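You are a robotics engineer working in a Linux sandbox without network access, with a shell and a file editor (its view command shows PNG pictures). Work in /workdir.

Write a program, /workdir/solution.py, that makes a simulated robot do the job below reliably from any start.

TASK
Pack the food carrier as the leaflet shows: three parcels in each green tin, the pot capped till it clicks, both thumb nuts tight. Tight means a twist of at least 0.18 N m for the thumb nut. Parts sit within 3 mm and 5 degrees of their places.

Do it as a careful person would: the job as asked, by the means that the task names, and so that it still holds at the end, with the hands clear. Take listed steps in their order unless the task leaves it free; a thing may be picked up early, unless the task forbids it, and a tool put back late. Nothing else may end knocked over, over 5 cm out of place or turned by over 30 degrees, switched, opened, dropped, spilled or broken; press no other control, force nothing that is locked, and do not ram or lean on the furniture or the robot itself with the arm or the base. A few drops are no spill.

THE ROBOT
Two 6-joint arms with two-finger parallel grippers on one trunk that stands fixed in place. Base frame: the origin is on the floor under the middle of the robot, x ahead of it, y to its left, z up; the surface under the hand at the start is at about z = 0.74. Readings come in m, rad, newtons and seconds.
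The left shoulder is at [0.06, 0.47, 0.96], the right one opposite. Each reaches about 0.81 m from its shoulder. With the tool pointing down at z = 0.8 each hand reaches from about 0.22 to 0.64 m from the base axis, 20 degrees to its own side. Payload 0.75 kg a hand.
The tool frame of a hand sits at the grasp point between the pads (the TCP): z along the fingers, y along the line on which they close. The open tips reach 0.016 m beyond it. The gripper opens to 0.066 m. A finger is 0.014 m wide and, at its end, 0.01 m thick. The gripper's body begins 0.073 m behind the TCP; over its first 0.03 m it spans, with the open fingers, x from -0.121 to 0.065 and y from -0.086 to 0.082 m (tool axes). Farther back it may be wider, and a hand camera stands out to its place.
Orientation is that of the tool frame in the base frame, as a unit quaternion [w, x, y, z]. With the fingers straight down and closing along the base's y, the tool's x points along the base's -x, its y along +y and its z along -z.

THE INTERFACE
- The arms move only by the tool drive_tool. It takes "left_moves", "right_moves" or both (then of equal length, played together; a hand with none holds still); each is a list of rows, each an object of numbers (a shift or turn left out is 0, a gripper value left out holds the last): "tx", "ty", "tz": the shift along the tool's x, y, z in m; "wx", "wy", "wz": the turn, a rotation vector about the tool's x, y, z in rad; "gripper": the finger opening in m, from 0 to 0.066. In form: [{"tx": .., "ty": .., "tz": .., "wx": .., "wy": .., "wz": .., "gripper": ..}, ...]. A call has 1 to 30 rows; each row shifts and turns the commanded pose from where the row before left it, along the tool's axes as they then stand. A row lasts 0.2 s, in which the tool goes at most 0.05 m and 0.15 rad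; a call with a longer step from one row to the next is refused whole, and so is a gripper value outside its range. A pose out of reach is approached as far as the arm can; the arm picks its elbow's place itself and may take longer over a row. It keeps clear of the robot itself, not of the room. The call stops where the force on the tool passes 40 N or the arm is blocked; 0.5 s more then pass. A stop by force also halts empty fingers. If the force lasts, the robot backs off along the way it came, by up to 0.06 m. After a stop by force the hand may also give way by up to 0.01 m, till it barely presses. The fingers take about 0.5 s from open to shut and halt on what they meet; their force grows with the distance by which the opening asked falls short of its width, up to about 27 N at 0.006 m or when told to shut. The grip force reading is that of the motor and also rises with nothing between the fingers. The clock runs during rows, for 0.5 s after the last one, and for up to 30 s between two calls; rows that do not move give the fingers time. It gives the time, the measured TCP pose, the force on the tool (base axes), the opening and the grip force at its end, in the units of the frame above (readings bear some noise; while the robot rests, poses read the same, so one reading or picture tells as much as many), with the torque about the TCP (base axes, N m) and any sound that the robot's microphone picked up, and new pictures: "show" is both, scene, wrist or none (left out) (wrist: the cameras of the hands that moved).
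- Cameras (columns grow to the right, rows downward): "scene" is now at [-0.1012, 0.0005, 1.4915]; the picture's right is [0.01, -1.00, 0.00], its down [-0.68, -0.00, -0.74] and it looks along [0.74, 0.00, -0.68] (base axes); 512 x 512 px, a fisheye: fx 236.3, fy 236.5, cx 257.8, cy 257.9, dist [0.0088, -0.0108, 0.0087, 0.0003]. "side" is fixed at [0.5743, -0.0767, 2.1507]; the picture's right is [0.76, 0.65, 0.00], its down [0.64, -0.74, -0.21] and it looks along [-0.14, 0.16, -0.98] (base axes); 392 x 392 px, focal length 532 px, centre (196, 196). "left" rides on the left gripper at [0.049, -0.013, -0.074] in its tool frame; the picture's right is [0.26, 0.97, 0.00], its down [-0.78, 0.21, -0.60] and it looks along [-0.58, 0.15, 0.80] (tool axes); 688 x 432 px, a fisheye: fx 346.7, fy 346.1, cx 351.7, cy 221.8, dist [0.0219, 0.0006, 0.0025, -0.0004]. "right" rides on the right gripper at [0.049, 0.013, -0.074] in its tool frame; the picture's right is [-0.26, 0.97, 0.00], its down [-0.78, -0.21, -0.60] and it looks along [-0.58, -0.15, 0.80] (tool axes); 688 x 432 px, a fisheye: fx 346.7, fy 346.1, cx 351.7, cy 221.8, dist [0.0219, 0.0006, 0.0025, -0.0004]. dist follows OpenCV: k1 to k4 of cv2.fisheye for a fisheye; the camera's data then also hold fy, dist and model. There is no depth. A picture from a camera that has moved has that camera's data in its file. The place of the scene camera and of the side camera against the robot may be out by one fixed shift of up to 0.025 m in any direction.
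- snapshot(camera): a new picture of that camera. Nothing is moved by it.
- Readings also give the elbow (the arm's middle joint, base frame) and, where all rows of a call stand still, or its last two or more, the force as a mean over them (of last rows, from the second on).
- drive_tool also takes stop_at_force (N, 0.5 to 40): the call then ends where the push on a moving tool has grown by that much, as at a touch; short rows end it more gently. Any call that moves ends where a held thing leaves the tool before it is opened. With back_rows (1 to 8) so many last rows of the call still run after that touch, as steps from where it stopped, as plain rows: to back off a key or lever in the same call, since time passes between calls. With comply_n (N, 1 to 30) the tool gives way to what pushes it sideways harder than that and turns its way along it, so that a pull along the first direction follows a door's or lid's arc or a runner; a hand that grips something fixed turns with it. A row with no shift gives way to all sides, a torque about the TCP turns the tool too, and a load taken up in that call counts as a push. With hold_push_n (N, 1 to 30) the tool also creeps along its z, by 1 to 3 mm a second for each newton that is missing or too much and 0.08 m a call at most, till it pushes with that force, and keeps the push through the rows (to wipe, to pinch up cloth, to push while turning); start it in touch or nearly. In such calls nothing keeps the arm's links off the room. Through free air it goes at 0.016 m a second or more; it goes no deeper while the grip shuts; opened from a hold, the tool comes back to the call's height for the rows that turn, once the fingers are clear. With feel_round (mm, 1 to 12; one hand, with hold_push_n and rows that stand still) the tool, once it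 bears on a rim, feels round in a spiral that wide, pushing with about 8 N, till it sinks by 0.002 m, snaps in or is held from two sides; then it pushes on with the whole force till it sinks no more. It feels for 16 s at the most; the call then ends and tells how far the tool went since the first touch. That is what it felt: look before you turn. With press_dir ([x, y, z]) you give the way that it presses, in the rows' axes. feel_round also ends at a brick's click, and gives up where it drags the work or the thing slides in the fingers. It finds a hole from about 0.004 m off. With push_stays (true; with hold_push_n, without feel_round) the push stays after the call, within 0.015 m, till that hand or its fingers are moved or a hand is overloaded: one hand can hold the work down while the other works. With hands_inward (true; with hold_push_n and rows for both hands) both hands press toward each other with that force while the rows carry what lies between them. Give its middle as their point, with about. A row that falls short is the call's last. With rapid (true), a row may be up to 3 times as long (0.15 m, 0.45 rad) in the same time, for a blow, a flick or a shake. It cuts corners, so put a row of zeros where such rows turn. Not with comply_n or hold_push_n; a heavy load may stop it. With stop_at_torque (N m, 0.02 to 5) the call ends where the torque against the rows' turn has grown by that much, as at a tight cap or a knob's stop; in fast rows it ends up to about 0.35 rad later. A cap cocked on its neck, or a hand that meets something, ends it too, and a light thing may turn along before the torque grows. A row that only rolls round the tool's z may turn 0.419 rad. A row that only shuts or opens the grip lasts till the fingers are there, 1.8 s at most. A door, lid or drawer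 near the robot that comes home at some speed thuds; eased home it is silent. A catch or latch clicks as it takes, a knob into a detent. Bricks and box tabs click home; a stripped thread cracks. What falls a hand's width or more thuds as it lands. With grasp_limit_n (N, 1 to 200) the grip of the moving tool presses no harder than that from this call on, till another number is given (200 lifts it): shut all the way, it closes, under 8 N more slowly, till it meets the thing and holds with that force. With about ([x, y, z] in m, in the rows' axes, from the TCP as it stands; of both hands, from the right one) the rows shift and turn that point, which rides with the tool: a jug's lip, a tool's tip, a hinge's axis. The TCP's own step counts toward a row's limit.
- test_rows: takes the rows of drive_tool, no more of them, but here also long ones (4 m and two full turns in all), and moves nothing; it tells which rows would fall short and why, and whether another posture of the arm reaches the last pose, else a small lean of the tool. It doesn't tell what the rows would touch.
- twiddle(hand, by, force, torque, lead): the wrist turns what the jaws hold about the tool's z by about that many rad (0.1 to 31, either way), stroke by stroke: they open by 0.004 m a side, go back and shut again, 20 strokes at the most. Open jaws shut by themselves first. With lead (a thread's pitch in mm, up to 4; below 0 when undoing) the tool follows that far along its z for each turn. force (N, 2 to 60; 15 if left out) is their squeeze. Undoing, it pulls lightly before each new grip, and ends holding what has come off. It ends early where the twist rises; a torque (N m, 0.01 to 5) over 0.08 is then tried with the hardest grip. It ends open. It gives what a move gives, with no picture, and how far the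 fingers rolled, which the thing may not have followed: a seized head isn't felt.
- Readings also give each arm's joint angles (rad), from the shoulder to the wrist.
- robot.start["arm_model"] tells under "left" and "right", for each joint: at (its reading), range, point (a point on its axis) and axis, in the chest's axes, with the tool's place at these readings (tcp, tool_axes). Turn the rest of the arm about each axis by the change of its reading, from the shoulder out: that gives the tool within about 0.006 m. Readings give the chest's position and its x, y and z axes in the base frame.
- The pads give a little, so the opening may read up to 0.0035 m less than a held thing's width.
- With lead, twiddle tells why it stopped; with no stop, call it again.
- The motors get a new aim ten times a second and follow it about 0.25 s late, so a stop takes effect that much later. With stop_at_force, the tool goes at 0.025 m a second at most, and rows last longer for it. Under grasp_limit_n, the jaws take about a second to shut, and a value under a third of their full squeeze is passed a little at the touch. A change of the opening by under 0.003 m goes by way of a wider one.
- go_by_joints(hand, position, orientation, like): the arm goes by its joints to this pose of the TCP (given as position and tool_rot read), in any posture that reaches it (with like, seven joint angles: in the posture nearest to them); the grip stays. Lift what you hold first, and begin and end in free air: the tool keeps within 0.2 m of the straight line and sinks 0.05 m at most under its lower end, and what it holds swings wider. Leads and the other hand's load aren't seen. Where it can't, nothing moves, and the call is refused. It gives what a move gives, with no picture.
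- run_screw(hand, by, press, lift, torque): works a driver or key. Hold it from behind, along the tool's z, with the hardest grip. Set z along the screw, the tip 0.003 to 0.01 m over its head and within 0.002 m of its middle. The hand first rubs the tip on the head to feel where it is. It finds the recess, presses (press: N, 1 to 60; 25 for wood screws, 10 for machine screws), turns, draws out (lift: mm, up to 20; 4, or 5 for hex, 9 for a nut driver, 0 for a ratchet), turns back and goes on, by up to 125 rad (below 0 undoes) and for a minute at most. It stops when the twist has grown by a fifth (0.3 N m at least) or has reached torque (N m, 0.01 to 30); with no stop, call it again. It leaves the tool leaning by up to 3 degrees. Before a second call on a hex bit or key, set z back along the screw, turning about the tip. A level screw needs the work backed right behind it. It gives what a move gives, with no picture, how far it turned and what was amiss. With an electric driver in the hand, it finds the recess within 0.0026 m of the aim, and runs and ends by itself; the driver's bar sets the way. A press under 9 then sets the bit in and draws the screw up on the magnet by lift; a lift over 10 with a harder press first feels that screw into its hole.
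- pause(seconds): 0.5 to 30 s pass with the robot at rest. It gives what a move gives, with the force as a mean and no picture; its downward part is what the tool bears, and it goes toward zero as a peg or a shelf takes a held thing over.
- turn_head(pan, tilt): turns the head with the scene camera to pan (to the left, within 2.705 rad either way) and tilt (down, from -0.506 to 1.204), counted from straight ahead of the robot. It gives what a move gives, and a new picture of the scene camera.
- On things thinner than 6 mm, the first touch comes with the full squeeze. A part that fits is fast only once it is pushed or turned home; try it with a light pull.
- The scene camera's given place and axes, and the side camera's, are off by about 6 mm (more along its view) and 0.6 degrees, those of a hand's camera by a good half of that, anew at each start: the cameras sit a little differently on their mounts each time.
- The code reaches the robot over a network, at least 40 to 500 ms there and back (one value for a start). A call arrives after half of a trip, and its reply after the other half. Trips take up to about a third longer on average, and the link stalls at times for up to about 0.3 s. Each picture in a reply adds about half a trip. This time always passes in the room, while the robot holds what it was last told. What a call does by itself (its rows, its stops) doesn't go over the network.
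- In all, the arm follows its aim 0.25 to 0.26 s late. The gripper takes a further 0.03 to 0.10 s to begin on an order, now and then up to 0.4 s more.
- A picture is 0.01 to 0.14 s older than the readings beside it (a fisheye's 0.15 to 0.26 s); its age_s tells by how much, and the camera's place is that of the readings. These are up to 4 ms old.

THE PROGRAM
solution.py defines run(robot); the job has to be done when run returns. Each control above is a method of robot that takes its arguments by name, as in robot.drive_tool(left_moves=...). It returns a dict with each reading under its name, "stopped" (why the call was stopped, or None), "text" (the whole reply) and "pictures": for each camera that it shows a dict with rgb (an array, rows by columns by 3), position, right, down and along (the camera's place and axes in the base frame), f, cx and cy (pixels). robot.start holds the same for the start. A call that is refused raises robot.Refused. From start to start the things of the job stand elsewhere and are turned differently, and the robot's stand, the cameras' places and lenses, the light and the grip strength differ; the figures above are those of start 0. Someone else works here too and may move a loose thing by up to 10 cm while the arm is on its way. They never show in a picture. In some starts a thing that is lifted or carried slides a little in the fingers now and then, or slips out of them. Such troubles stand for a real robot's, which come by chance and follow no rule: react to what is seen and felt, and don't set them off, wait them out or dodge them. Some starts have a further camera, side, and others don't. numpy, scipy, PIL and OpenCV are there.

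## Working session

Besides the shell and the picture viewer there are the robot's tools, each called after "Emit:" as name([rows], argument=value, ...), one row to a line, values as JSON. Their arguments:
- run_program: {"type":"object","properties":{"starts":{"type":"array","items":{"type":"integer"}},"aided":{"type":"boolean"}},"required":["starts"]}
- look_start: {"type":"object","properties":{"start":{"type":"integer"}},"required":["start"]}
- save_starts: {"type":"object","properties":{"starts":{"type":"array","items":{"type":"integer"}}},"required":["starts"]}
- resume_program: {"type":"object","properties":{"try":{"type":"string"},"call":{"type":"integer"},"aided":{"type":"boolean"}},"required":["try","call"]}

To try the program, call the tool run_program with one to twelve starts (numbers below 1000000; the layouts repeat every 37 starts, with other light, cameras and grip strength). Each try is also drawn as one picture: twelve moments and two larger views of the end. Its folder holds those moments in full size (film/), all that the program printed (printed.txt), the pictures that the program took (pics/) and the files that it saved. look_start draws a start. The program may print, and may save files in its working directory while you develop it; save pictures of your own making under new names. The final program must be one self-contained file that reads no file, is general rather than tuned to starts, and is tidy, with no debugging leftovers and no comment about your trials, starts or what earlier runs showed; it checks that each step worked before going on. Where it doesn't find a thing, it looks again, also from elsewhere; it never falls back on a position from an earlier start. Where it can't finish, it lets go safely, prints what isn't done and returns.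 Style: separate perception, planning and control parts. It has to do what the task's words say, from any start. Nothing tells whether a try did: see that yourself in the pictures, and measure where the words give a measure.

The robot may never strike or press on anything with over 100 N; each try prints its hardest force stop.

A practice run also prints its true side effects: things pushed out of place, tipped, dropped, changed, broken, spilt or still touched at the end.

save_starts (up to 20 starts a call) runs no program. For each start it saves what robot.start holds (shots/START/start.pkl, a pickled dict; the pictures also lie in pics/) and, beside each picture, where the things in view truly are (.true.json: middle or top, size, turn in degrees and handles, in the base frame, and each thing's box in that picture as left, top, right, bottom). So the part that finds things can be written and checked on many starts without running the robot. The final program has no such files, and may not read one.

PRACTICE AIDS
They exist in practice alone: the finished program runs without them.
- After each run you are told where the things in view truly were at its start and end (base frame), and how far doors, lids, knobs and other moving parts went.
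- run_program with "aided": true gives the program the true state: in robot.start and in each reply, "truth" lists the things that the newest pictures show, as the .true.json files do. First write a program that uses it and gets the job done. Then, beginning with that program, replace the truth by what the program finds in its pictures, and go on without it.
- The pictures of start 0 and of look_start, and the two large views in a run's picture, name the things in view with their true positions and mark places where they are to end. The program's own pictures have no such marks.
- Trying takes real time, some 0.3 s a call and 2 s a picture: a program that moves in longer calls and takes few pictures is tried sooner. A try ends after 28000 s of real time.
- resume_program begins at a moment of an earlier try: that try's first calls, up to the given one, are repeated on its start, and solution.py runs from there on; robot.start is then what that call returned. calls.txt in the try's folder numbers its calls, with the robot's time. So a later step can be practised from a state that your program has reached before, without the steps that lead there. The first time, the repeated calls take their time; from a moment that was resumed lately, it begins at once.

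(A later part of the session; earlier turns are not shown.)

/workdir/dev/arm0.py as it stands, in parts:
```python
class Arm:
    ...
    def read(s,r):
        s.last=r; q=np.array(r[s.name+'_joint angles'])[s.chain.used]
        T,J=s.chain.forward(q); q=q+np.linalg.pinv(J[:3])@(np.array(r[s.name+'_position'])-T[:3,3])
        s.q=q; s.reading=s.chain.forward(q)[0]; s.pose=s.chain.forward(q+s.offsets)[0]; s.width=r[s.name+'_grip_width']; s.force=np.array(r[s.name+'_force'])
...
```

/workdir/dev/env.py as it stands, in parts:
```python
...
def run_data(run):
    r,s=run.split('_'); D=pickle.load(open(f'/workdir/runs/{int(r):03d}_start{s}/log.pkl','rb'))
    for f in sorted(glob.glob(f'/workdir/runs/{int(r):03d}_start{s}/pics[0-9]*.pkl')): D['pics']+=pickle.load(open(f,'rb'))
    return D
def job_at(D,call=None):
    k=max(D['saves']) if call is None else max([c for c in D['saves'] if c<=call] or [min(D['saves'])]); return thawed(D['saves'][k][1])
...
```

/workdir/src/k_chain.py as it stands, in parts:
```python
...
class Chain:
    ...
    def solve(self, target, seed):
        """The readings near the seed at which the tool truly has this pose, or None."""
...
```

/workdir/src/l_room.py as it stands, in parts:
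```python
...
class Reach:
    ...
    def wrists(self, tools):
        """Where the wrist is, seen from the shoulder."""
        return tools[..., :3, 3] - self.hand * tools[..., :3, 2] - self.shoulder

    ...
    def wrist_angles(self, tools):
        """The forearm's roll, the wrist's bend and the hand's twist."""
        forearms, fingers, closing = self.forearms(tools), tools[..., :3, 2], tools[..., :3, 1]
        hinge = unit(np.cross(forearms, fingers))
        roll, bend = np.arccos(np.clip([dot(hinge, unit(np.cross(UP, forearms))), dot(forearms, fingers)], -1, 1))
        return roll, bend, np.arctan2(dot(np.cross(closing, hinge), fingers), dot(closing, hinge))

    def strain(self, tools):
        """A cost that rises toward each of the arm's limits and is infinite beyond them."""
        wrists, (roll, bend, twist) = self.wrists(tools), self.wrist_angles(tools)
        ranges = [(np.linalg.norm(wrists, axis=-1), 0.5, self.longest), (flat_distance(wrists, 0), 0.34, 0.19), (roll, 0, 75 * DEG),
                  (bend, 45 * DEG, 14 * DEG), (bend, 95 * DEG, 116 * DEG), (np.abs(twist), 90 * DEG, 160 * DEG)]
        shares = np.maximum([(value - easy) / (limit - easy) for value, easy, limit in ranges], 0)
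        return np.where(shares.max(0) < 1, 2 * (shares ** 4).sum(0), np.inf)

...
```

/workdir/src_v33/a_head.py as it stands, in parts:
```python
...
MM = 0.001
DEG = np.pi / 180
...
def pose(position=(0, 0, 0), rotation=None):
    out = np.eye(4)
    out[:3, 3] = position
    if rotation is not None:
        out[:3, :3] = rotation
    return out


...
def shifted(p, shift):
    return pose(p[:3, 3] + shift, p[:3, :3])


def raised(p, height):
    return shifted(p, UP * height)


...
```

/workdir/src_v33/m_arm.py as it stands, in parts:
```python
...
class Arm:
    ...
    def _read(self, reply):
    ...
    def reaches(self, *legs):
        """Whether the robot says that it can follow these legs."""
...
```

```bash
cd /workdir && awk '$1>=325 && $1<=378' runs/035_start380/notes.txt | cut -c1-200; cat src/n_job.py
```

```text
325   l p [374.2  48.  765.9] e [-0.8 -0.5 -0.2 -0.1  0.2 -0.2] F [-3.8  7.2  4.4] w 28.20 
326   l p [372.9  49.  798.1] e [-2.1  0.4 -3.   0.1  0.5 -0.3] F [ 1.3 -0.5 -8. ] w 28.20 
327   fit parcel [-0.8 -0.4  0.3  0.4 -0.2 -0. ] support 0.78 0.98
327     slide 0.67
327   fit parcel [-1.  -0.2  0.7  0.6 -0.2 -0.1] support 0.77 0.96
327     slide 0.66
327   fit parcel [-1.  -0.3  0.8  1.2 -0.9 -0.1] support 0.78 0.98
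327     slide 0.68
327   fit parcel [-1.  -0.2  1.   1.3 -0.9 -0.1] support 0.80 1.00
327     slide 0.70
327 held parcel [372.   51.6 776.4] yaw -71.7 tilt 0.7 err [-0.   2.5 -0.1] yaw 0.3 truetilt 0
328 test ok
329   l p [408.1 319.3 856.6] e [-1.5 -1.1  0.1 -0.7  0.3  0.1] F [ 1.8 -0.9  5. ] w 28.20 
330   fit parcel [-0.1  0.3  0.4 -0.1 -0.1 -0.1] support 0.73 0.96
330     slide 0.62
330   fit parcel [-0.1  0.5  0.9  0.1 -0.1 -0.1] support 0.75 0.98
330     slide 0.65
330   fit parcel [-0.2  0.5  1.   0.4 -0.3 -0.1] support 0.75 0.98
330     slide 0.65
330   fit parcel [-0.1  0.6  1.1  0.5 -0.2 -0.1] support 0.77 1.00
330     slide 0.66
330 held parcel [407.9 321.7 835.2] yaw -87.7 tilt 1.0 err [-0.1  2.9 -0.3] yaw 0.3 truetilt 1
330   fit green tin [ 0.5 -0.2 -0.1  0.  -0.   0. ] support 0.32 0.88
330 base green tin [375.1 321.2 785.1] yaw 92.3 tilt 0.3 err [0.1 2.2 0.1] yaw 0.3 truetilt 0
331   l p [410.  319.4 835.6] e [-0.2 -0.5  0.1 -0.1  0.1  0.1] F [ 1.5 -0.2  5.5] w 28.20 
332   fit parcel [ 0.1 -0.1  0.2  0.1 -0.   0.2] support 0.55 0.83
332     slide 0.44
332   fit parcel [0.1 0.1 0.6 0.1 0.  0.3] support 0.61 0.93
332     slide 0.46
332   fit parcel [0.1 0.1 0.8 0.5 0.9 0.3] support 0.56 0.86
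332     slide 0.46
332   fit parcel [0.1 0.1 0.9 0.2 0.1 0.3] support 0.58 0.90
332     slide 0.45
332 held parcel [409.9 322.  814.5] yaw -87.3 tilt 0.3 err [-0.2  3.1  0. ] yaw 0.7 truetilt 1
332   fit green tin [-0.1  0.5 -0.   0.   0.   0. ] support 0.29 0.81
332 base green tin [375.1 321.6 785. ] yaw 92.3 tilt 0.3 err [-0.   2.7  0. ] yaw 0.3 truetilt 0
333   l p [409.5 320.1 829.4] e [-0.6 -0.4 -1.8  0.1  0.  -0.2] F [-3.3  1.   2.4] w 28.20 
334   l p [409.2 321.3 825.7] e [-0.9  0.8  1.   0.2  0.4 -0.2] F [-2.   0.5  3.3] w 28.20 
335   l p [408.4 321.4 825.5] e [-1.7  0.9  0.8  0.3  0.6 -0.5] F [ 3.2 -1.7 -0.4] w 32.10 
336   l p [409.7 320.7 870.6] e [ 1.3 -0.7  0.1 -0.4 -0.3  0.4] F [ 2.1 -1.8 -7.3] w 32.10 
337   l p [409.8 320.6 870.8] e [ 1.4 -0.8  0.3 -0.4 -0.3  0.4] F [ 1.8 -0.5 -0.8] w 66.00 
338 test ok
339   l p [395.2 328.6 944.1] e [ 2.5  0.3  1.7 -0.4 -0.9  0.5] F [ 2.3 -0.2  4.8] w 66.00 
340   fit green tin [ 1.4 -0.6  0.  -0.  -0.  -0.3] support 0.76 0.99
340 frame frame [376.9 321.2 739.4] yaw 91.8 tilt 0.1 err [ 0.8  2.1 -0.6] yaw -0.2 truetilt 0
340   fit parcel [ 1.4  0.5 -0.   0.  -0.   0.5] support 0.70 0.88
340 packed parcel [411.4 323.5 789.6] yaw -87.2 tilt 0.3 err [0.4 2.6 0.1] yaw 0.8 truetilt 0 [-0.   1.2 -0.1  0.  -0.   0.8]
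340 == checkpoint laid t  cpu 107.89
340 == checkpoint step 8 t  cpu 107.90
341 test ok
342   l p [ 329.2  499.5 1028.9] e [-0.8 -0.5 -1.1 -0.4  0.1 -0.1] F [ 2.2 -0.7  4.9] w 66.00 
343   r p [ 298.5 -352.5 1029.1] e [ 0.2 -1.1 -2.2 -0.3  0.3 -0.2] F [-0.6 -0.5  0.3] w 0.20 
344 test ok
344 pull parcel right [-95.9 -72.2   0. ]
345   r p [ 298.5 -352.5 1029. ] e [ 0.2 -1.1 -2.3 -0.3  0.3 -0.2] F [-0.5 -0.1 -1. ] w 65.70 
346 test ok
347   r p [576.2 -92.4 809.4] e [-1.4 -2.6 -7.8 -0.8  0.6 -0.1] F [2.9 1.6 4.4] w 65.70 
348   fit parcel [-0.4  0.7 -0.1 -0.   0.  -0.4] support 0.61 0.95
348 seen parcel [641.8 -33.6 739.9] yaw 95.0 tilt 0.0 err [ 0.9  3.4 -0.6] yaw 0.0 truetilt 0
349   r p [574.3 -93.5 804.2] e [-1.9 -1.2 -5.3 -0.4  0.5  0.1] F [-10.3  -7.9   1.3] w 0.70 
350 test ok
351 test ok
352   r p [636.8 -37.8 801.6] e [ 0.6  0.1 -0.9 -0.2  0.2 -0. ] F [-8.2 -7.9  5.3] w 0.70 
353   r p [635.2 -38.3 781. ] e [-1.1 -0.4 -1.5  0.2  0.3 -0.3] F [-1.1 -0.6  4.5] w 0.70 
354   r p [636.9 -36.8 772.8] e [ 0.7  1.1  3.4  0.1 -0.4  0.3] F [-16.  -12.8   7.4] w 0.70 
354 TROUBLE the right arm has no smooth way there
355   r p [637.  -36.8 772.8] e [ 0.8  1.1  3.4  0.1 -0.4  0.3] F [-16.4 -12.3   6.9] w 0.70 
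356   r p [635.9 -37.3 817.4] e [-1.2 -0.5 -5.4 -0.4  0.4  0.2] F [14.  10.4 -8. ] w 0.70 
357   r p [635.4 -37.5 818.6] e [-1.7 -0.7 -4.2 -0.3  0.4  0.2] F [23.2 18.3 -6.8] w 66.00 
358 test ok
359 test ok
360 test ok
361   r p [ 550.6 -108.   919.7] e [-1.5  0.2 -5.4 -0.1  0.3 -0. ] F [6.4 5.3 3.6] w 66.00 
362   fit parcel [ 0.3  0.2 -0.2 -0.  -0.   0.2] support 0.98 0.98
362 found parcel [642.7 -33.6 739.8] yaw 95.3 tilt 0.0 err [ 0.7  2.4 -0.7] yaw 0.3 truetilt 0
363   r p [ 550.7 -108.7  918.7] e [ 0.1 -0.7 -1.  -0.2  0.1 -0.1] F [-3.7 -3.2  0.5] w 0.00 
364 test ok
364 pull parcel right [-95.8 -72.2   0. ]
365   r p [ 550.8 -108.7  918.5] e [ 0.2 -0.7 -1.2 -0.1  0.1 -0.2] F [5.6 4.7 3.8] w 65.90 
366 test ok
367   r p [581.4 -89.8 821.9] e [ 3.3 -0.6  4.8  0.1 -0.3 -0.1] F [2.1 0.5 4.2] w 65.90 
368   fit parcel [ 0.7  0.9 -0.1 -0.   0.   0. ] support 0.64 0.98
368 seen parcel [643.5 -32.7 739.7] yaw 95.4 tilt 0.1 err [ 1.5  3.4 -0.8] yaw 0.4 truetilt 0
369   r p [580.5 -90.5 817.7] e [-0.9 -0.8 -4.2 -0.2  0.3 -0. ] F [6.5 4.6 3.3] w 0.00 
370 test ok
371 test ok
372   r p [636.8 -38.1 799.5] e [-1.1 -1.2 -2.8 -0.3  0.3 -0. ] F [-7.8 -7.2  4.8] w 0.00 
373   r p [638.4 -36.3 783.9] e [ 0.6  0.6  1.6  0.1 -0.  -0.1] F [-1.9 -2.1  2.9] w 0.00 
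374   r p [638.  -35.8 773.1] e [ 0.2  1.1  3.9  0.3 -0.3  0.2] F [-16.3 -13.2   7.5] w 0.00 
374 TROUBLE the right arm has no smooth way there
375   r p [638.1 -35.7 773.1] e [ 0.3  1.2  3.9  0.3 -0.3  0.2] F [-14.9 -11.9   7.4] w 0.00 
376   r p [635.7 -37.8 817.6] e [-2.4 -2.1 -5.6 -0.7  0.7  0.1] F [ 9.7  7.  -6.4] w 0.00 
377   r p [636.4 -38.2 818.4] e [-1.7 -2.5 -4.7 -0.8  0.5 -0.2] F [ 9.9  7.  -6.8] w 65.90 
378 test ok


# ======================================================================================
# The job
# ======================================================================================

@dataclass
class Seat:
    """The place of a part on another one."""
    kind: Kind
    base: Thing
    place: np.ndarray

    def poses(self, lift=0.0, lean=0.0):
        """The poses of a part in this place, or lifted over it and leaning about its length."""
        held = self.base.pose @ self.place @ pose(UP * lift, turn((lean, 0, 0)))
        return np.array([held @ upright(0, 0, 0, yaw) for yaw in HANDLING[self.kind].turns])

    def nearest(self, thing):
        return min(self.poses(), key=lambda seated: abs(difference(thing.pose, seated)[5]))

    def has(self, thing, shift, lift, angle):
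        """Whether a thing is here, to within so much across, in height and in its turn."""
        step = difference(thing.pose, self.nearest(thing))
        turned = np.linalg.norm(step[3:]) if HANDLING[self.kind].turns == BOTH_WAYS else tilt_of(thing.pose)
        return np.linalg.norm(step[:2]) < shift and abs(step[2]) < lift and turned < angle


class Job:
    """The leaflet's steps. Each one checks its result, and can begin anew from whatever a mishap has left."""

    TRIES = 7

    def __init__(self, robot):
        self.scene = Scene()
        self.hands = Hands(robot, self.scene)
        self.part, self.clicks_before_cap = None, 0
        self.done = 0  #dev

    def next_part(self, kind):
        middle = self.scene.frame.position if self.scene.carrier else np.array([0.35, 0.25, TABLE_Z])
        if not any(thing.kind is kind for thing in self.scene.loose):
            self.scene.loose.append(self.hands.search(kind, middle))
        self.part = min((thing for thing in self.scene.loose if thing.kind is kind),
                        key=lambda thing: flat_distance(thing.position, middle) + cramping(thing.position) * 50 * MM)
        return self.part

    def bring(self, thing, seat, goals, height, opening, steepest=np.pi):
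        """Fetches a part and holds it this high over one of these goals. Returns that goal's place on the seat's base."""
        room = Room(self.scene.ground, self.scene.tiers if thing.kind not in ROUND_PARTS else [self.scene.frame], seat.base.position)
        goal = self.hands.fetch(thing, self.hands.planner.placings(thing.kind, goals, room, opening, steepest))
        self.hands.travel(raised(goal @ self.hands.grip, height))
        return inverse(seat.base.pose) @ goal

    def aim(self, seat, place, height, tolerance):
        """Looks at the held part and at the carrier below it, and lines them up at this height."""
        hands = self.hands
        if self.scene.has_moved(hands.measure_held()):
            raise Trouble('the carrier is not where it was')
        note_thing('base', seat.base)  #dev
        above = raised(seat.base.pose @ place @ hands.grip, height)
        if np.linalg.norm(difference(above, hands.arm.pose)[3:]) > 12 * DEG:
            raise Trouble(f'the {seat.kind.name} has turned in the fingers')
        hands.move(above, pace=0.25)
        hands.settle(above, tolerance)

    def review(self, thing, seat, spread):
        """Looks where a part has ended."""
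        thing.pose = seat.nearest(thing)
        picture = self.hands.inspect()
        if not refit(picture, [thing], spread):
            raise Trouble(f'the {thing.kind.name} is not in its place')
        if thing.kind in ROUND_PARTS:
            self.scene.follow_rods(picture)
        note_thing('packed', thing, md(difference(thing.pose, seat.nearest(thing))))  #dev

    def accept(self, thing, seat, *tolerances):
        if not seat.has(thing, *tolerances):
            raise Trouble(f'the {thing.kind.name} does not sit right')
        self.scene.pack(thing)

    def take_frame(self):
        if not self.scene.carrier:
            self.scene.pack(self.next_part(FRAME))
        self.hands.inspect()

    def thread(self, seat, place, touch):
        """Lowers the held part's ears over the rods' tips, which they meet at this height, circling wider at each try."""
        hands, shares = self.hands, np.linspace(0, 1, 25)[1:]
        for radius in np.arange(4) * MM:
            self.aim(seat, place, touch + 10 * MM, 0.9 * MM)
            seated, grip = seat.base.pose @ place, hands.grip
            hands.move(raised(seated @ grip, touch + 2 * MM), pace=0.2)
            circling = heading(4 * np.pi * shares) * radius * np.minimum(1, 4 * np.minimum(shares, 1 - shares))[:, None]
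            sinking = UP * (touch + 2 * MM - 9 * MM * shares)[:, None]
            hands.arm.follow([shifted(seated @ grip, shift) for shift in circling + sinking], pace=0.05)
            hands.check()
            hands.measure_held()
            sunk = seated[2, 3] + touch - apply(hands.held.pose, RODS)[:, 2]
            note('threaded', radius * 1e3, md(difference(inverse(hands.grip), inverse(grip))), sunk * 1e3)  #dev
            if sunk.min() > 3 * MM and np.linalg.norm(difference(inverse(hands.grip), inverse(grip))[3:5]) < 2 * DEG:
                return
            hands.move(raised(seated @ grip, touch + 14 * MM), pace=0.3)
        raise Trouble(f'the {seat.kind.name} does not go over the rods')

    def stack(self, kind):
        hands, frame, z = self.hands, self.scene.frame, self.scene.next_tier_height
        thing, seat, tolerances = self.next_part(kind), Seat(kind, frame, pose(UP * z)), (3 * MM, 3 * MM, 4 * DEG)
        if not seat.has(thing, *tolerances):
            touch = S.rod_z - z - (0 if kind is LID else S.ear_z - 6 * MM)
            place = self.bring(thing, seat, seat.poses(), touch + (20 if kind is LID else 32) * MM, 20 * MM)
            self.aim(seat, place, touch + 12 * MM, 2 * MM)
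            self.thread(seat, place, touch)
            hands.move(raised(frame.pose @ place @ hands.grip, 8 * MM), pace=0.5)
            hands.arm.rebase()
            hands.move(raised(frame.pose @ place @ hands.grip, 0.5 * MM), pace=0.2)
            hands.let_go(16 * MM)
            self.review(thing, seat, spread_of(2, 1, 0.5, 2))
        self.accept(thing, seat, *tolerances)

    def lay_parcel(self, lane):
        """Beside the wall the fingers have no room at the floor, so there the parcel is let go a little higher.

        In a lane that lies close under the robot's platform the hand leans away from that.
        """
        hands, tin = self.hands, self.scene.tiers[-1]
        thing, seat = self.next_part(PARCEL), Seat(PARCEL, tin, pose((0, lane * LANE_PITCH, TIN_FLOOR_Z)))
        if not seat.has(thing, 15 * MM, 10 * MM, 25 * DEG):
            drop = 12.5 * MM if lane else 6 * MM if len(self.scene.tiers) == 2 else 3 * MM
            x, _, z = seat.poses()[0, :3, 3]
            lean = lane * 15 * DEG if x < PLATFORM_FRONT_X + 60 * MM and z < PLATFORM_TOP_Z - 65 * MM else 0.0
            place = self.bring(thing, seat, seat.poses(drop, lean), 45 * MM - drop, 32 * MM, 11 * DEG)
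            self.aim(seat, place, 12 * MM, 2 * MM)
            self.aim(seat, place, 8 * MM, 1 * MM)
            hands.lower(hands.clear_of(tin.pose @ place @ hands.grip, (tin.pose @ place)[2, 3] + HANDLING[PARCEL].tips - 0.5 * MM))
            hands.let_go(4 * MM)
            self.review(thing, seat, spread_of(3, 0.3, 0.3, 4))
        checkpoint('laid', self)  #dev
        for _ in range(4):
            if seat.has(thing, 2 * MM, 3 * MM, 3.5 * DEG):
                break
            self.straighten(thing, seat)
        self.accept(thing, seat, 2.7 * MM, 3 * MM, 4.5 * DEG)

    def straighten(self, parcel, seat):
        """Slides a parcel into its place: by its middle, or if it lies askew, by the end that is farther off."""
        seated = seat.nearest(parcel)
        askew = abs(difference(parcel.pose, seated)[5]) > 3 * DEG
        spots = np.array([(x, 0, PARCEL.height) for x in ((-18 * MM, 18 * MM) if askew else (0,))])
        points, shifts = apply(parcel.pose, spots), (apply(seated, spots) - apply(parcel.pose, spots)) * (1, 1, 0)
        worst = np.linalg.norm(shifts, axis=1).argmax()
        self.hands.use('left')
        self.hands.slide(parcel, points[worst], shifts[worst])
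        self.review(parcel, seat, spread_of(3, 0.3, 0.3, 4))

    def seat_pot(self):
        hands, tin = self.hands, self.scene.tiers[-1]
        thing, seat, tolerances = self.next_part(POT), Seat(POT, tin, pose(UP * TIN_FLOOR_Z)), (2.5 * MM, 3.5 * MM, 4 * DEG)
        if not seat.has(thing, *tolerances):
            place = self.bring(thing, seat, seat.poses(0.5 * MM), 45 * MM, 57 * MM, 21 * DEG)
            self.aim(seat, place, 18 * MM, 2 * MM)
            self.aim(seat, place, 14 * MM, 0.9 * MM)
            hands.move(tin.pose @ place @ hands.grip, pace=0.2)
            hands.let_go(10 * MM)
            self.review(thing, seat, spread_of(3, 2, 1, 1))
        self.accept(thing, seat, *tolerances)
        self.clicks_before_cap = hands.arms['left'].clicks

    def cap_pot(self):
        def has_clicked():
            return hands.arms['left'].clicks > self.clicks_before_cap

        hands, pot = self.hands, self.scene.carrier[-1]
        thing, seat = self.next_part(CAP), Seat(CAP, pot, pose(UP * CAP_SEAT_Z))
        if not seat.has(thing, 3 * MM, 6 * MM, 8 * DEG) and not has_clicked():
            place = self.bring(thing, seat, seat.poses(), 40 * MM, 64 * MM, 21 * DEG)
            self.aim(seat, place, 20 * MM, 2 * MM)
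            self.aim(seat, place, 16 * MM, 0.9 * MM)
            hands.move(raised(pot.pose @ place @ hands.grip, 3 * MM), pace=0.15)
            hands.let_go(10 * MM)
            self.review(thing, seat, spread_of(3, 3, 3, 1))
        if not has_clicked():
            if not seat.has(thing, 4 * MM, 8 * MM, 12 * DEG):
                raise Trouble('the cap lies askew on the pot')
            hands.use('left')
            hands.press(thing, apply(thing.pose, UP * CAP.height))
            self.review(thing, seat, spread_of(3, 3, 1, 1))
        if not has_clicked():
            raise Trouble('the cap did not click')
        self.scene.pack(thing)

    def start_nut(self, rod, height):
        """Puts a nut on a rod and turns it down to this height, or to just short of the lid."""
        hands, frame = self.hands, self.scene.frame
        thing, seat = self.next_part(NUT), Seat(NUT, frame, pose(rod + UP * NUT_START_Z))
        if seat.has(thing, 6 * MM, 9 * MM, 10 * DEG):
            hands.use('left')
            spanner = Spanner(hands, thing)
            spanner.approach()
        else:
            place = self.bring(thing, seat, seat.poses(), 41 * MM, 36 * MM, 1 * DEG)
            self.aim(seat, place, 38 * MM, 2 * MM)
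            self.aim(seat, place, 11 * MM, 0.7 * MM)
            hands.move(raised(frame.pose @ place @ hands.grip, -1.5 * MM), pace=0.1)
            hands.measure_held()
            if not seat.has(thing, 2.5 * MM, 2.5 * MM, 6 * DEG):
                raise Trouble('the thumb nut did not go onto its rod')
            spanner, hands.held = Spanner(hands, thing), None
            hands.arm.relax()
            spanner.stroke(np.pi, spanner.LIGHT_GRIP, 0.3, stop_at_torque=spanner.SNUG)
        if spanner.run_down(height):
            spanner.ease_off()
        spanner.leave()
        thing.pose = frame.pose @ pose(rod + UP * spanner.height)
        self.scene.pack(thing)

    def tighten(self, rod):
        self.hands.inspect()
        spanner = Spanner(self.hands, Thing(NUT, self.scene.frame.pose @ pose(rod + UP * (NUT_SEAT_Z + 0.5 * MM))))
        spanner.approach()
        spanner.run_down(ALL_THE_WAY)
        spanner.tighten()
        if spanner.height > NUT_SEAT_Z + 2.5 * MM:
            raise Trouble('the thumb nut binds above the lid')
        spanner.leave()

    def steps(self):
        """Both nuts are brought close to the lid before either is tightened: held down by one ear only, it would tip."""
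        do = functools.partial
        parcels = [(f'a parcel in its {name} lane', do(self.lay_parcel, lane)) for name, lane in (('middle', 0), ('second', -1), ('third', 1))]
        return [('finding the frame', self.take_frame),
                ('the first green tin', do(self.stack, GREEN_TIN)), *parcels,
                ('the second green tin', do(self.stack, GREEN_TIN)), *parcels,
                ('the yellow tin', do(self.stack, SAUCE_TIN)), ('the pot', self.seat_pot), ('the cap', self.cap_pot),
                ('the lid', do(self.stack, LID)),
                ('the first thumb nut', do(self.start_nut, RODS[0], NUT_SEAT_Z + 1.4 * MM)), ('a look at the carrier', self.hands.inspect),
                ('the second thumb nut', do(self.start_nut, RODS[1], ALL_THE_WAY)),
                ('tightening the first nut', do(self.tighten, RODS[0])), ('tightening the second nut', do(self.tighten, RODS[1]))]

    def recover(self):
        """Frees the hand, and finds the carrier and the part in work anew."""
        at_carrier = self.scene.carrier and flat_distance(self.hands.arm.pose[:3, 3], self.scene.frame.position) < 0.15
        self.hands.come_free()
        if self.part in self.scene.loose:
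            self.hands.find_again(self.part)
        if at_carrier:
            self.hands.inspect()

    def attempt(self, step):
        for tried in range(1, self.TRIES + 1):
            try:
                if tried > 1:
                    self.recover()
                return step()
            except Trouble as trouble:
                note('TROUBLE', trouble)  #dev
                if tried == self.TRIES:
                    raise

    def work(self):
        steps = self.steps()
        del steps[:self.done]  #dev
        try:
            if not self.scene.ground:
                self.attempt(self.hands.survey)
            while steps:
                checkpoint(f'step {self.done}', self)  #dev
                self.attempt(steps[0][1])
                del steps[0]
                self.done += 1  #dev
            print('The carrier is packed: the cap has clicked and both thumb nuts are tight.')
        except (Trouble, Missing) as trouble:
            print(f'Stopped, since {trouble}. Not done: {", ".join(name for name, _ in steps)}.')
            with contextlib.suppress(Trouble):
                self.hands.come_free()
        with contextlib.suppress(Trouble):
            self.hands.park()


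def run(robot):
    Job(robot).work()
```

```bash
cd /workdir && cat src/k_chain.py dev/env.py; cat rs.py
```

```text
# ======================================================================================
# The arms' kinematics
# ======================================================================================

class Estimate:
    """A pose that is fitted to pictures, with where it is expected and how far off that may be."""

    def __init__(self, expected, spread):
        self.pose = expected
        self.expect(expected, spread)

    def expect(self, expected, spread):
        self.expected, self.spread = expected, np.array(spread, float)

    def error(self):
        return difference(self.pose, self.expected)

    def move(self, step):
        self.pose = nudged(self.pose, step)


class JointOffsets:
    """How far the joints truly stand from their readings."""

    def __init__(self):
        self.angles, self.spread = np.zeros(6), np.array([0.8, 0.4, 0.4, 2.5, 2.0, 3.0]) * DEG

    def error(self):
        return self.angles

    def move(self, step):
        self.angles = self.angles + step


class Chain:
    """One arm as the robot's own model has it, and how the true arm differs from that."""

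    def __init__(self, model, chest):
        self.used = [j for j, axis in enumerate(model['axis']) if np.any(axis)]
        self.rest = np.array(model['at'])[self.used]
        self.points = apply(chest, np.array(model['point'])[self.used])
        self.axes = unit(np.array(model['axis'])[self.used]) @ chest[:3, :3].T
        self.tool = chest @ pose(model['tcp'], Rotation.from_matrix(np.array(model['tool_axes']).T).as_matrix())
        self.shoulder = self.points[1]
        self.offsets = JointOffsets()
        self.base = Estimate(pose(self.shoulder), [6 * MM, 2.5 * MM, 3 * MM, 0.25 * DEG, 0.35 * DEG, 0.01 * DEG])

    def forward(self, joints):
        """The tool's pose as the robot reads it, and its Jacobian."""
        rotation, shift = np.eye(3), np.zeros(3)
        points, axes = np.empty((6, 3)), np.empty((6, 3))
        for j, angle in enumerate(joints - self.rest):
            points[j], axes[j] = rotation @ self.points[j] + shift, rotation @ self.axes[j]
            rotation = rotation @ turn(self.axes[j] * angle)
            shift = points[j] - rotation @ self.points[j]
        tool = pose(shift, rotation) @ self.tool
        return tool, np.vstack([np.cross(axes, tool[:3, 3] - points).T, axes.T])

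    def true_forward(self, joints):
        """Where the tool truly is at these readings, and its Jacobian."""
        tool, jacobian = self.forward(joints + self.offsets.angles)
        return self.base.pose @ shifted(tool, -self.shoulder), jacobian

    def solve(self, target, seed):
        """The readings near the seed at which the tool truly has this pose, or None."""
        joints = seed.copy()
        for _ in range(30):
            tool, jacobian = self.true_forward(joints)
            error = difference(target, tool)
            if np.abs(error).max() < 1e-6:
                return joints
            step = np.linalg.solve(jacobian.T @ jacobian + 1e-7 * np.eye(6), jacobian.T @ error)
            joints = joints + step * min(1.0, 0.5 / np.abs(step).max())
        return None
# loads the whole program offline
import glob,sys
__name__='prog'
for f in ['src/a_head.py','src/b_dims.py','src/k_chain.py','src/c_pictures.py','src/d_outlines.py','src/e_fit.py','src/f_detect.py']+sorted(glob.glob('/workdir/src/g_*.py'))+sorted(glob.glob('/workdir/src/[lmn]_*.py'))+['dev/hooks.py']:
    import types; sys.modules.setdefault('prog',types.ModuleType('prog'))
    exec(compile(open(f if f[0]=='/' else '/workdir/'+f).read(),f,'exec'))
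def run_data(run):
    r,s=run.split('_'); D=pickle.load(open(f'/workdir/runs/{int(r):03d}_start{s}/log.pkl','rb'))
    for f in sorted(glob.glob(f'/workdir/runs/{int(r):03d}_start{s}/pics[0-9]*.pkl')): D['pics']+=pickle.load(open(f,'rb'))
    return D
def job_at(D,call=None):
    k=max(D['saves']) if call is None else max([c for c in D['saves'] if c<=call] or [min(D['saves'])]); return thawed(D['saves'][k][1])
def pic(D,job,i):
    p=min(D['pics'],key=lambda p:abs(p['i']-i)); P=Picture(getattr(job,'hands',job).arms[p['h']].camera,cv2.imdecode(np.frombuffer(p['jpg'],np.uint8),1),p['joints'],p['opening']); P.i=p['i']; P.marks=[]; P.state=p.get('state'); return P
def truth_at(D,i): return D['log'][i-D['base']][2].get('truth')
def sheet(ims,cols,name='a',sc=1):
    ims=list(ims); H=max(i.shape[0] for i in ims);W=max(i.shape[1] for i in ims)
    ims=[np.pad(i,((0,H-i.shape[0]),(0,W-i.shape[1]),(0,0))) for i in ims]
    while len(ims)%cols: ims.append(ims[0]*0)
    cv2.imwrite(f'/workdir/v/{name}.png',cv2.resize(np.vstack([np.hstack(ims[i:i+cols]) for i in range(0,len(ims),cols)]),None,fx=sc,fy=sc,interpolation=cv2.INTER_AREA))
def rect(P,placed,z,hx,hy,cell):
    x,y=np.mgrid[-hx:hx:cell,-hy:hy:cell]; c,_=P.sample(P.project(apply(placed,np.stack([x,y,0*x+z],-1)))); return np.clip(c*125,0,255).astype(np.uint8)[...,::-1].copy()
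def shown(P,sc=1,crop=None):
    im=np.clip(P.rgb/P.white*125,0,255).astype(np.uint8)[...,::-1]; x0,y0,x1,y1=crop or (0,0,688,432); im=cv2.resize(np.ascontiguousarray(im[y0:y1,x0:x1]),None,fx=sc,fy=sc,interpolation=cv2.INTER_CUBIC if sc>1 else cv2.INTER_AREA)
    for uv,ok,vis in P.marks:
        for u,o,v in zip(uv,ok,vis):
            if np.abs(u).max()<3000: cv2.circle(im,tuple(int(z) for z in (u-(x0,y0)+.5)*sc*4-2),5,(0,255,0) if o else (0,0,255) if v else (255,120,0),-1,shift=2)
    cv2.putText(im,str(P.i),(4,14),0,.5,(255,0,255)); return im
#!/usr/bin/env python3
# rs.py run:call [body file] : builds solution.py to resume from that checkpoint
import sys,pickle,base64,zlib,subprocess
run,call=sys.argv[1].split(':'); r,s=run.split('_'); D=pickle.load(open(f'/workdir/runs/{int(r):03d}_start{s}/log.pkl','rb'))
if call not in map(str,D['saves']): print({k:v[0] for k,v in D['saves'].items()}); sys.exit()
blob=base64.b64encode(zlib.compress(D['saves'][int(call)][1])).decode()
body=open(sys.argv[2]).read() if len(sys.argv)>2 else 'def resumed(job): job.work()\n'
open('/tmp/res.py','w').write(f"\nDev.base={call}\ndef body(robot): resumed(thawed(zlib.decompress(base64.b64decode('{blob}'))))\n"+body)
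subprocess.run(['/workdir/bx.sh','/tmp/res.py']); print(D['saves'][int(call)][0])
```

```bash
cd /workdir && export OMP_NUM_THREADS=1 OPENBLAS_NUM_THREADS=1; cat > /tmp/t1.py <<'E'
exec(open('/workdir/dev/env.py').read())
D=run_data('035_380'); job=job_at(D,345); arm=job.hands.arms['right']; R=job.hands.planner.reaches['right']
print(job.hands.arms['right'].chain.offsets.angles/DEG, R.upper,R.fore,R.hand,R.longest, R.upper+R.fore)
for i in (352,353,354,355,356):
    n,k,r=D['log'][i]; arm._read(r); 
    print(i,arm.joints/DEG, (arm.joints+arm.chain.offsets.angles)/DEG, np.linalg.norm(R.wrists(arm.pose))*1e3, np.array(R.wrist_angles(arm.pose))/DEG, R.strain(arm.pose[None]), r['right_force'])
print(D['log'][0][2]['arm_model']['right']['range'])
arm._read(D['log'][354][2]); tool=raised(arm.pose,-3.4e-3)
j=arm.chain.solve(tool,arm.joints); print(j/DEG if j is not None else None)
shift=np.array([-95.9,-72.2,0])*MM; share=20/120
sunk=raised(tool,-0.25*share*0.12)
for s in np.linspace(0,1,13):
    for T in (shifted(sunk,s*shift),):
        j2=arm.chain.solve(T,j); print(round(s,2),np.linalg.norm(R.wrists(T))*1e3,None if j2 is None else j2/DEG, np.array(R.wrist_angles(T))/DEG); j=j if j2 is None else j2
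E
python3 /tmp/t1.py
```

```text
[-0.6 -0.2  0.2  2.4  0.1  1.2] 0.305851957652718 0.30004849608021694 0.19968627894775343 0.5919647432970774 0.6059004537329349
352 [37.6 63.8 44.8 -3.1 26.7 -0.9] [37.  63.6 45.  -0.7 26.8  0.2] 579.732471406562 [ 0.1 26.7 -0.1] [1.4] [-8.2, -7.9, 5.3]
353 [37.6 65.5 45.5 -2.8 24.  -0.7] [37.  65.3 45.7 -0.4 24.   0.5] 578.5342357680447 [ 0.2 24.  -0.3] [1.5] [-1.1, -0.6, 4.5]
354 [37.6 67.  44.3 -2.7 23.2 -1.6] [37.  66.8 44.5 -0.3 23.3 -0.4] 580.4094215625198 [ 0.3 23.2  0.6] [1.7] [-16.0, -12.8, 7.4]
355 [37.6 67.  44.3 -2.7 23.2 -1.6] [37.  66.8 44.5 -0.3 23.3 -0.4] 580.4389902276281 [ 0.3 23.2  0.6] [1.7] [-16.4, -12.3, 6.9]
356 [37.6 62.  45.4 -2.4 27.8 -2. ] [37.  61.8 45.6  0.  27.9 -0.8] 578.7782262060205 [ 0.5 27.8  1. ] [1.3] [14.0, 10.4, -8.0]
[[-3.05433, 3.05433], [-1.81514, 1.22173], [0.0, 0.0], [0.03491, 3.10669], [-3.05433, 3.05433], [-1.8326, 2.19911], [-3.05433, 3.05433]]
[37.6 67.4 44.1 -2.7 23.  -1.6]
0.0 581.1377804816407 [37.6 68.1 43.8 -2.7 22.6 -1.6] [ 0.3 22.6  0.7]
0.08 571.1793917989951 [37.6 65.1 50.  -2.7 19.5 -1.6] [ 0.4 19.5  0.7]
0.17 561.2226023213873 [37.6 62.6 55.3 -2.8 16.7 -1.5] [ 0.4 16.7  0.8]
0.25 551.2674987015723 [37.6 60.4 60.  -2.8 14.2 -1.4] [ 0.5 14.2  0.8]
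0.33 541.3141739514713 [37.6 58.3 64.4 -2.9 11.9 -1.4] [ 0.6 11.9  0.9]
0.42 531.3627280348305 [37.6 56.4 68.4 -3.   9.7 -1.3] [0.7 9.7 1. ]
0.5 521.4132685272292 [37.6 54.7 72.2 -3.2  7.7 -1.1] [0.8 7.7 1.2]
0.58 511.46591135251384 [37.6 53.  75.8 -3.5  5.7 -0.8] [1.1 5.7 1.5]
0.67 501.52078160615076 [37.6 51.4 79.3 -3.9  3.9 -0.3] [1.6 3.9 2. ]
0.75 491.57801447767065 [37.6 49.9 82.6 -5.2  2.1  0.9] [3.  2.1 3.4]
0.83 481.637756286352 [ 37.6  48.5  85.7 -16.5   0.4  12.2] [17.1  0.4 17.5]
0.92 471.7001656466441 [37.6 47.2 88.8  2.3 -1.3 -6.6] [175.4   1.3 175.8]
1.0 461.7654147826247 [37.6 45.8 91.7 -0.3 -3.  -3.9] [178.    3.  178.3]
```

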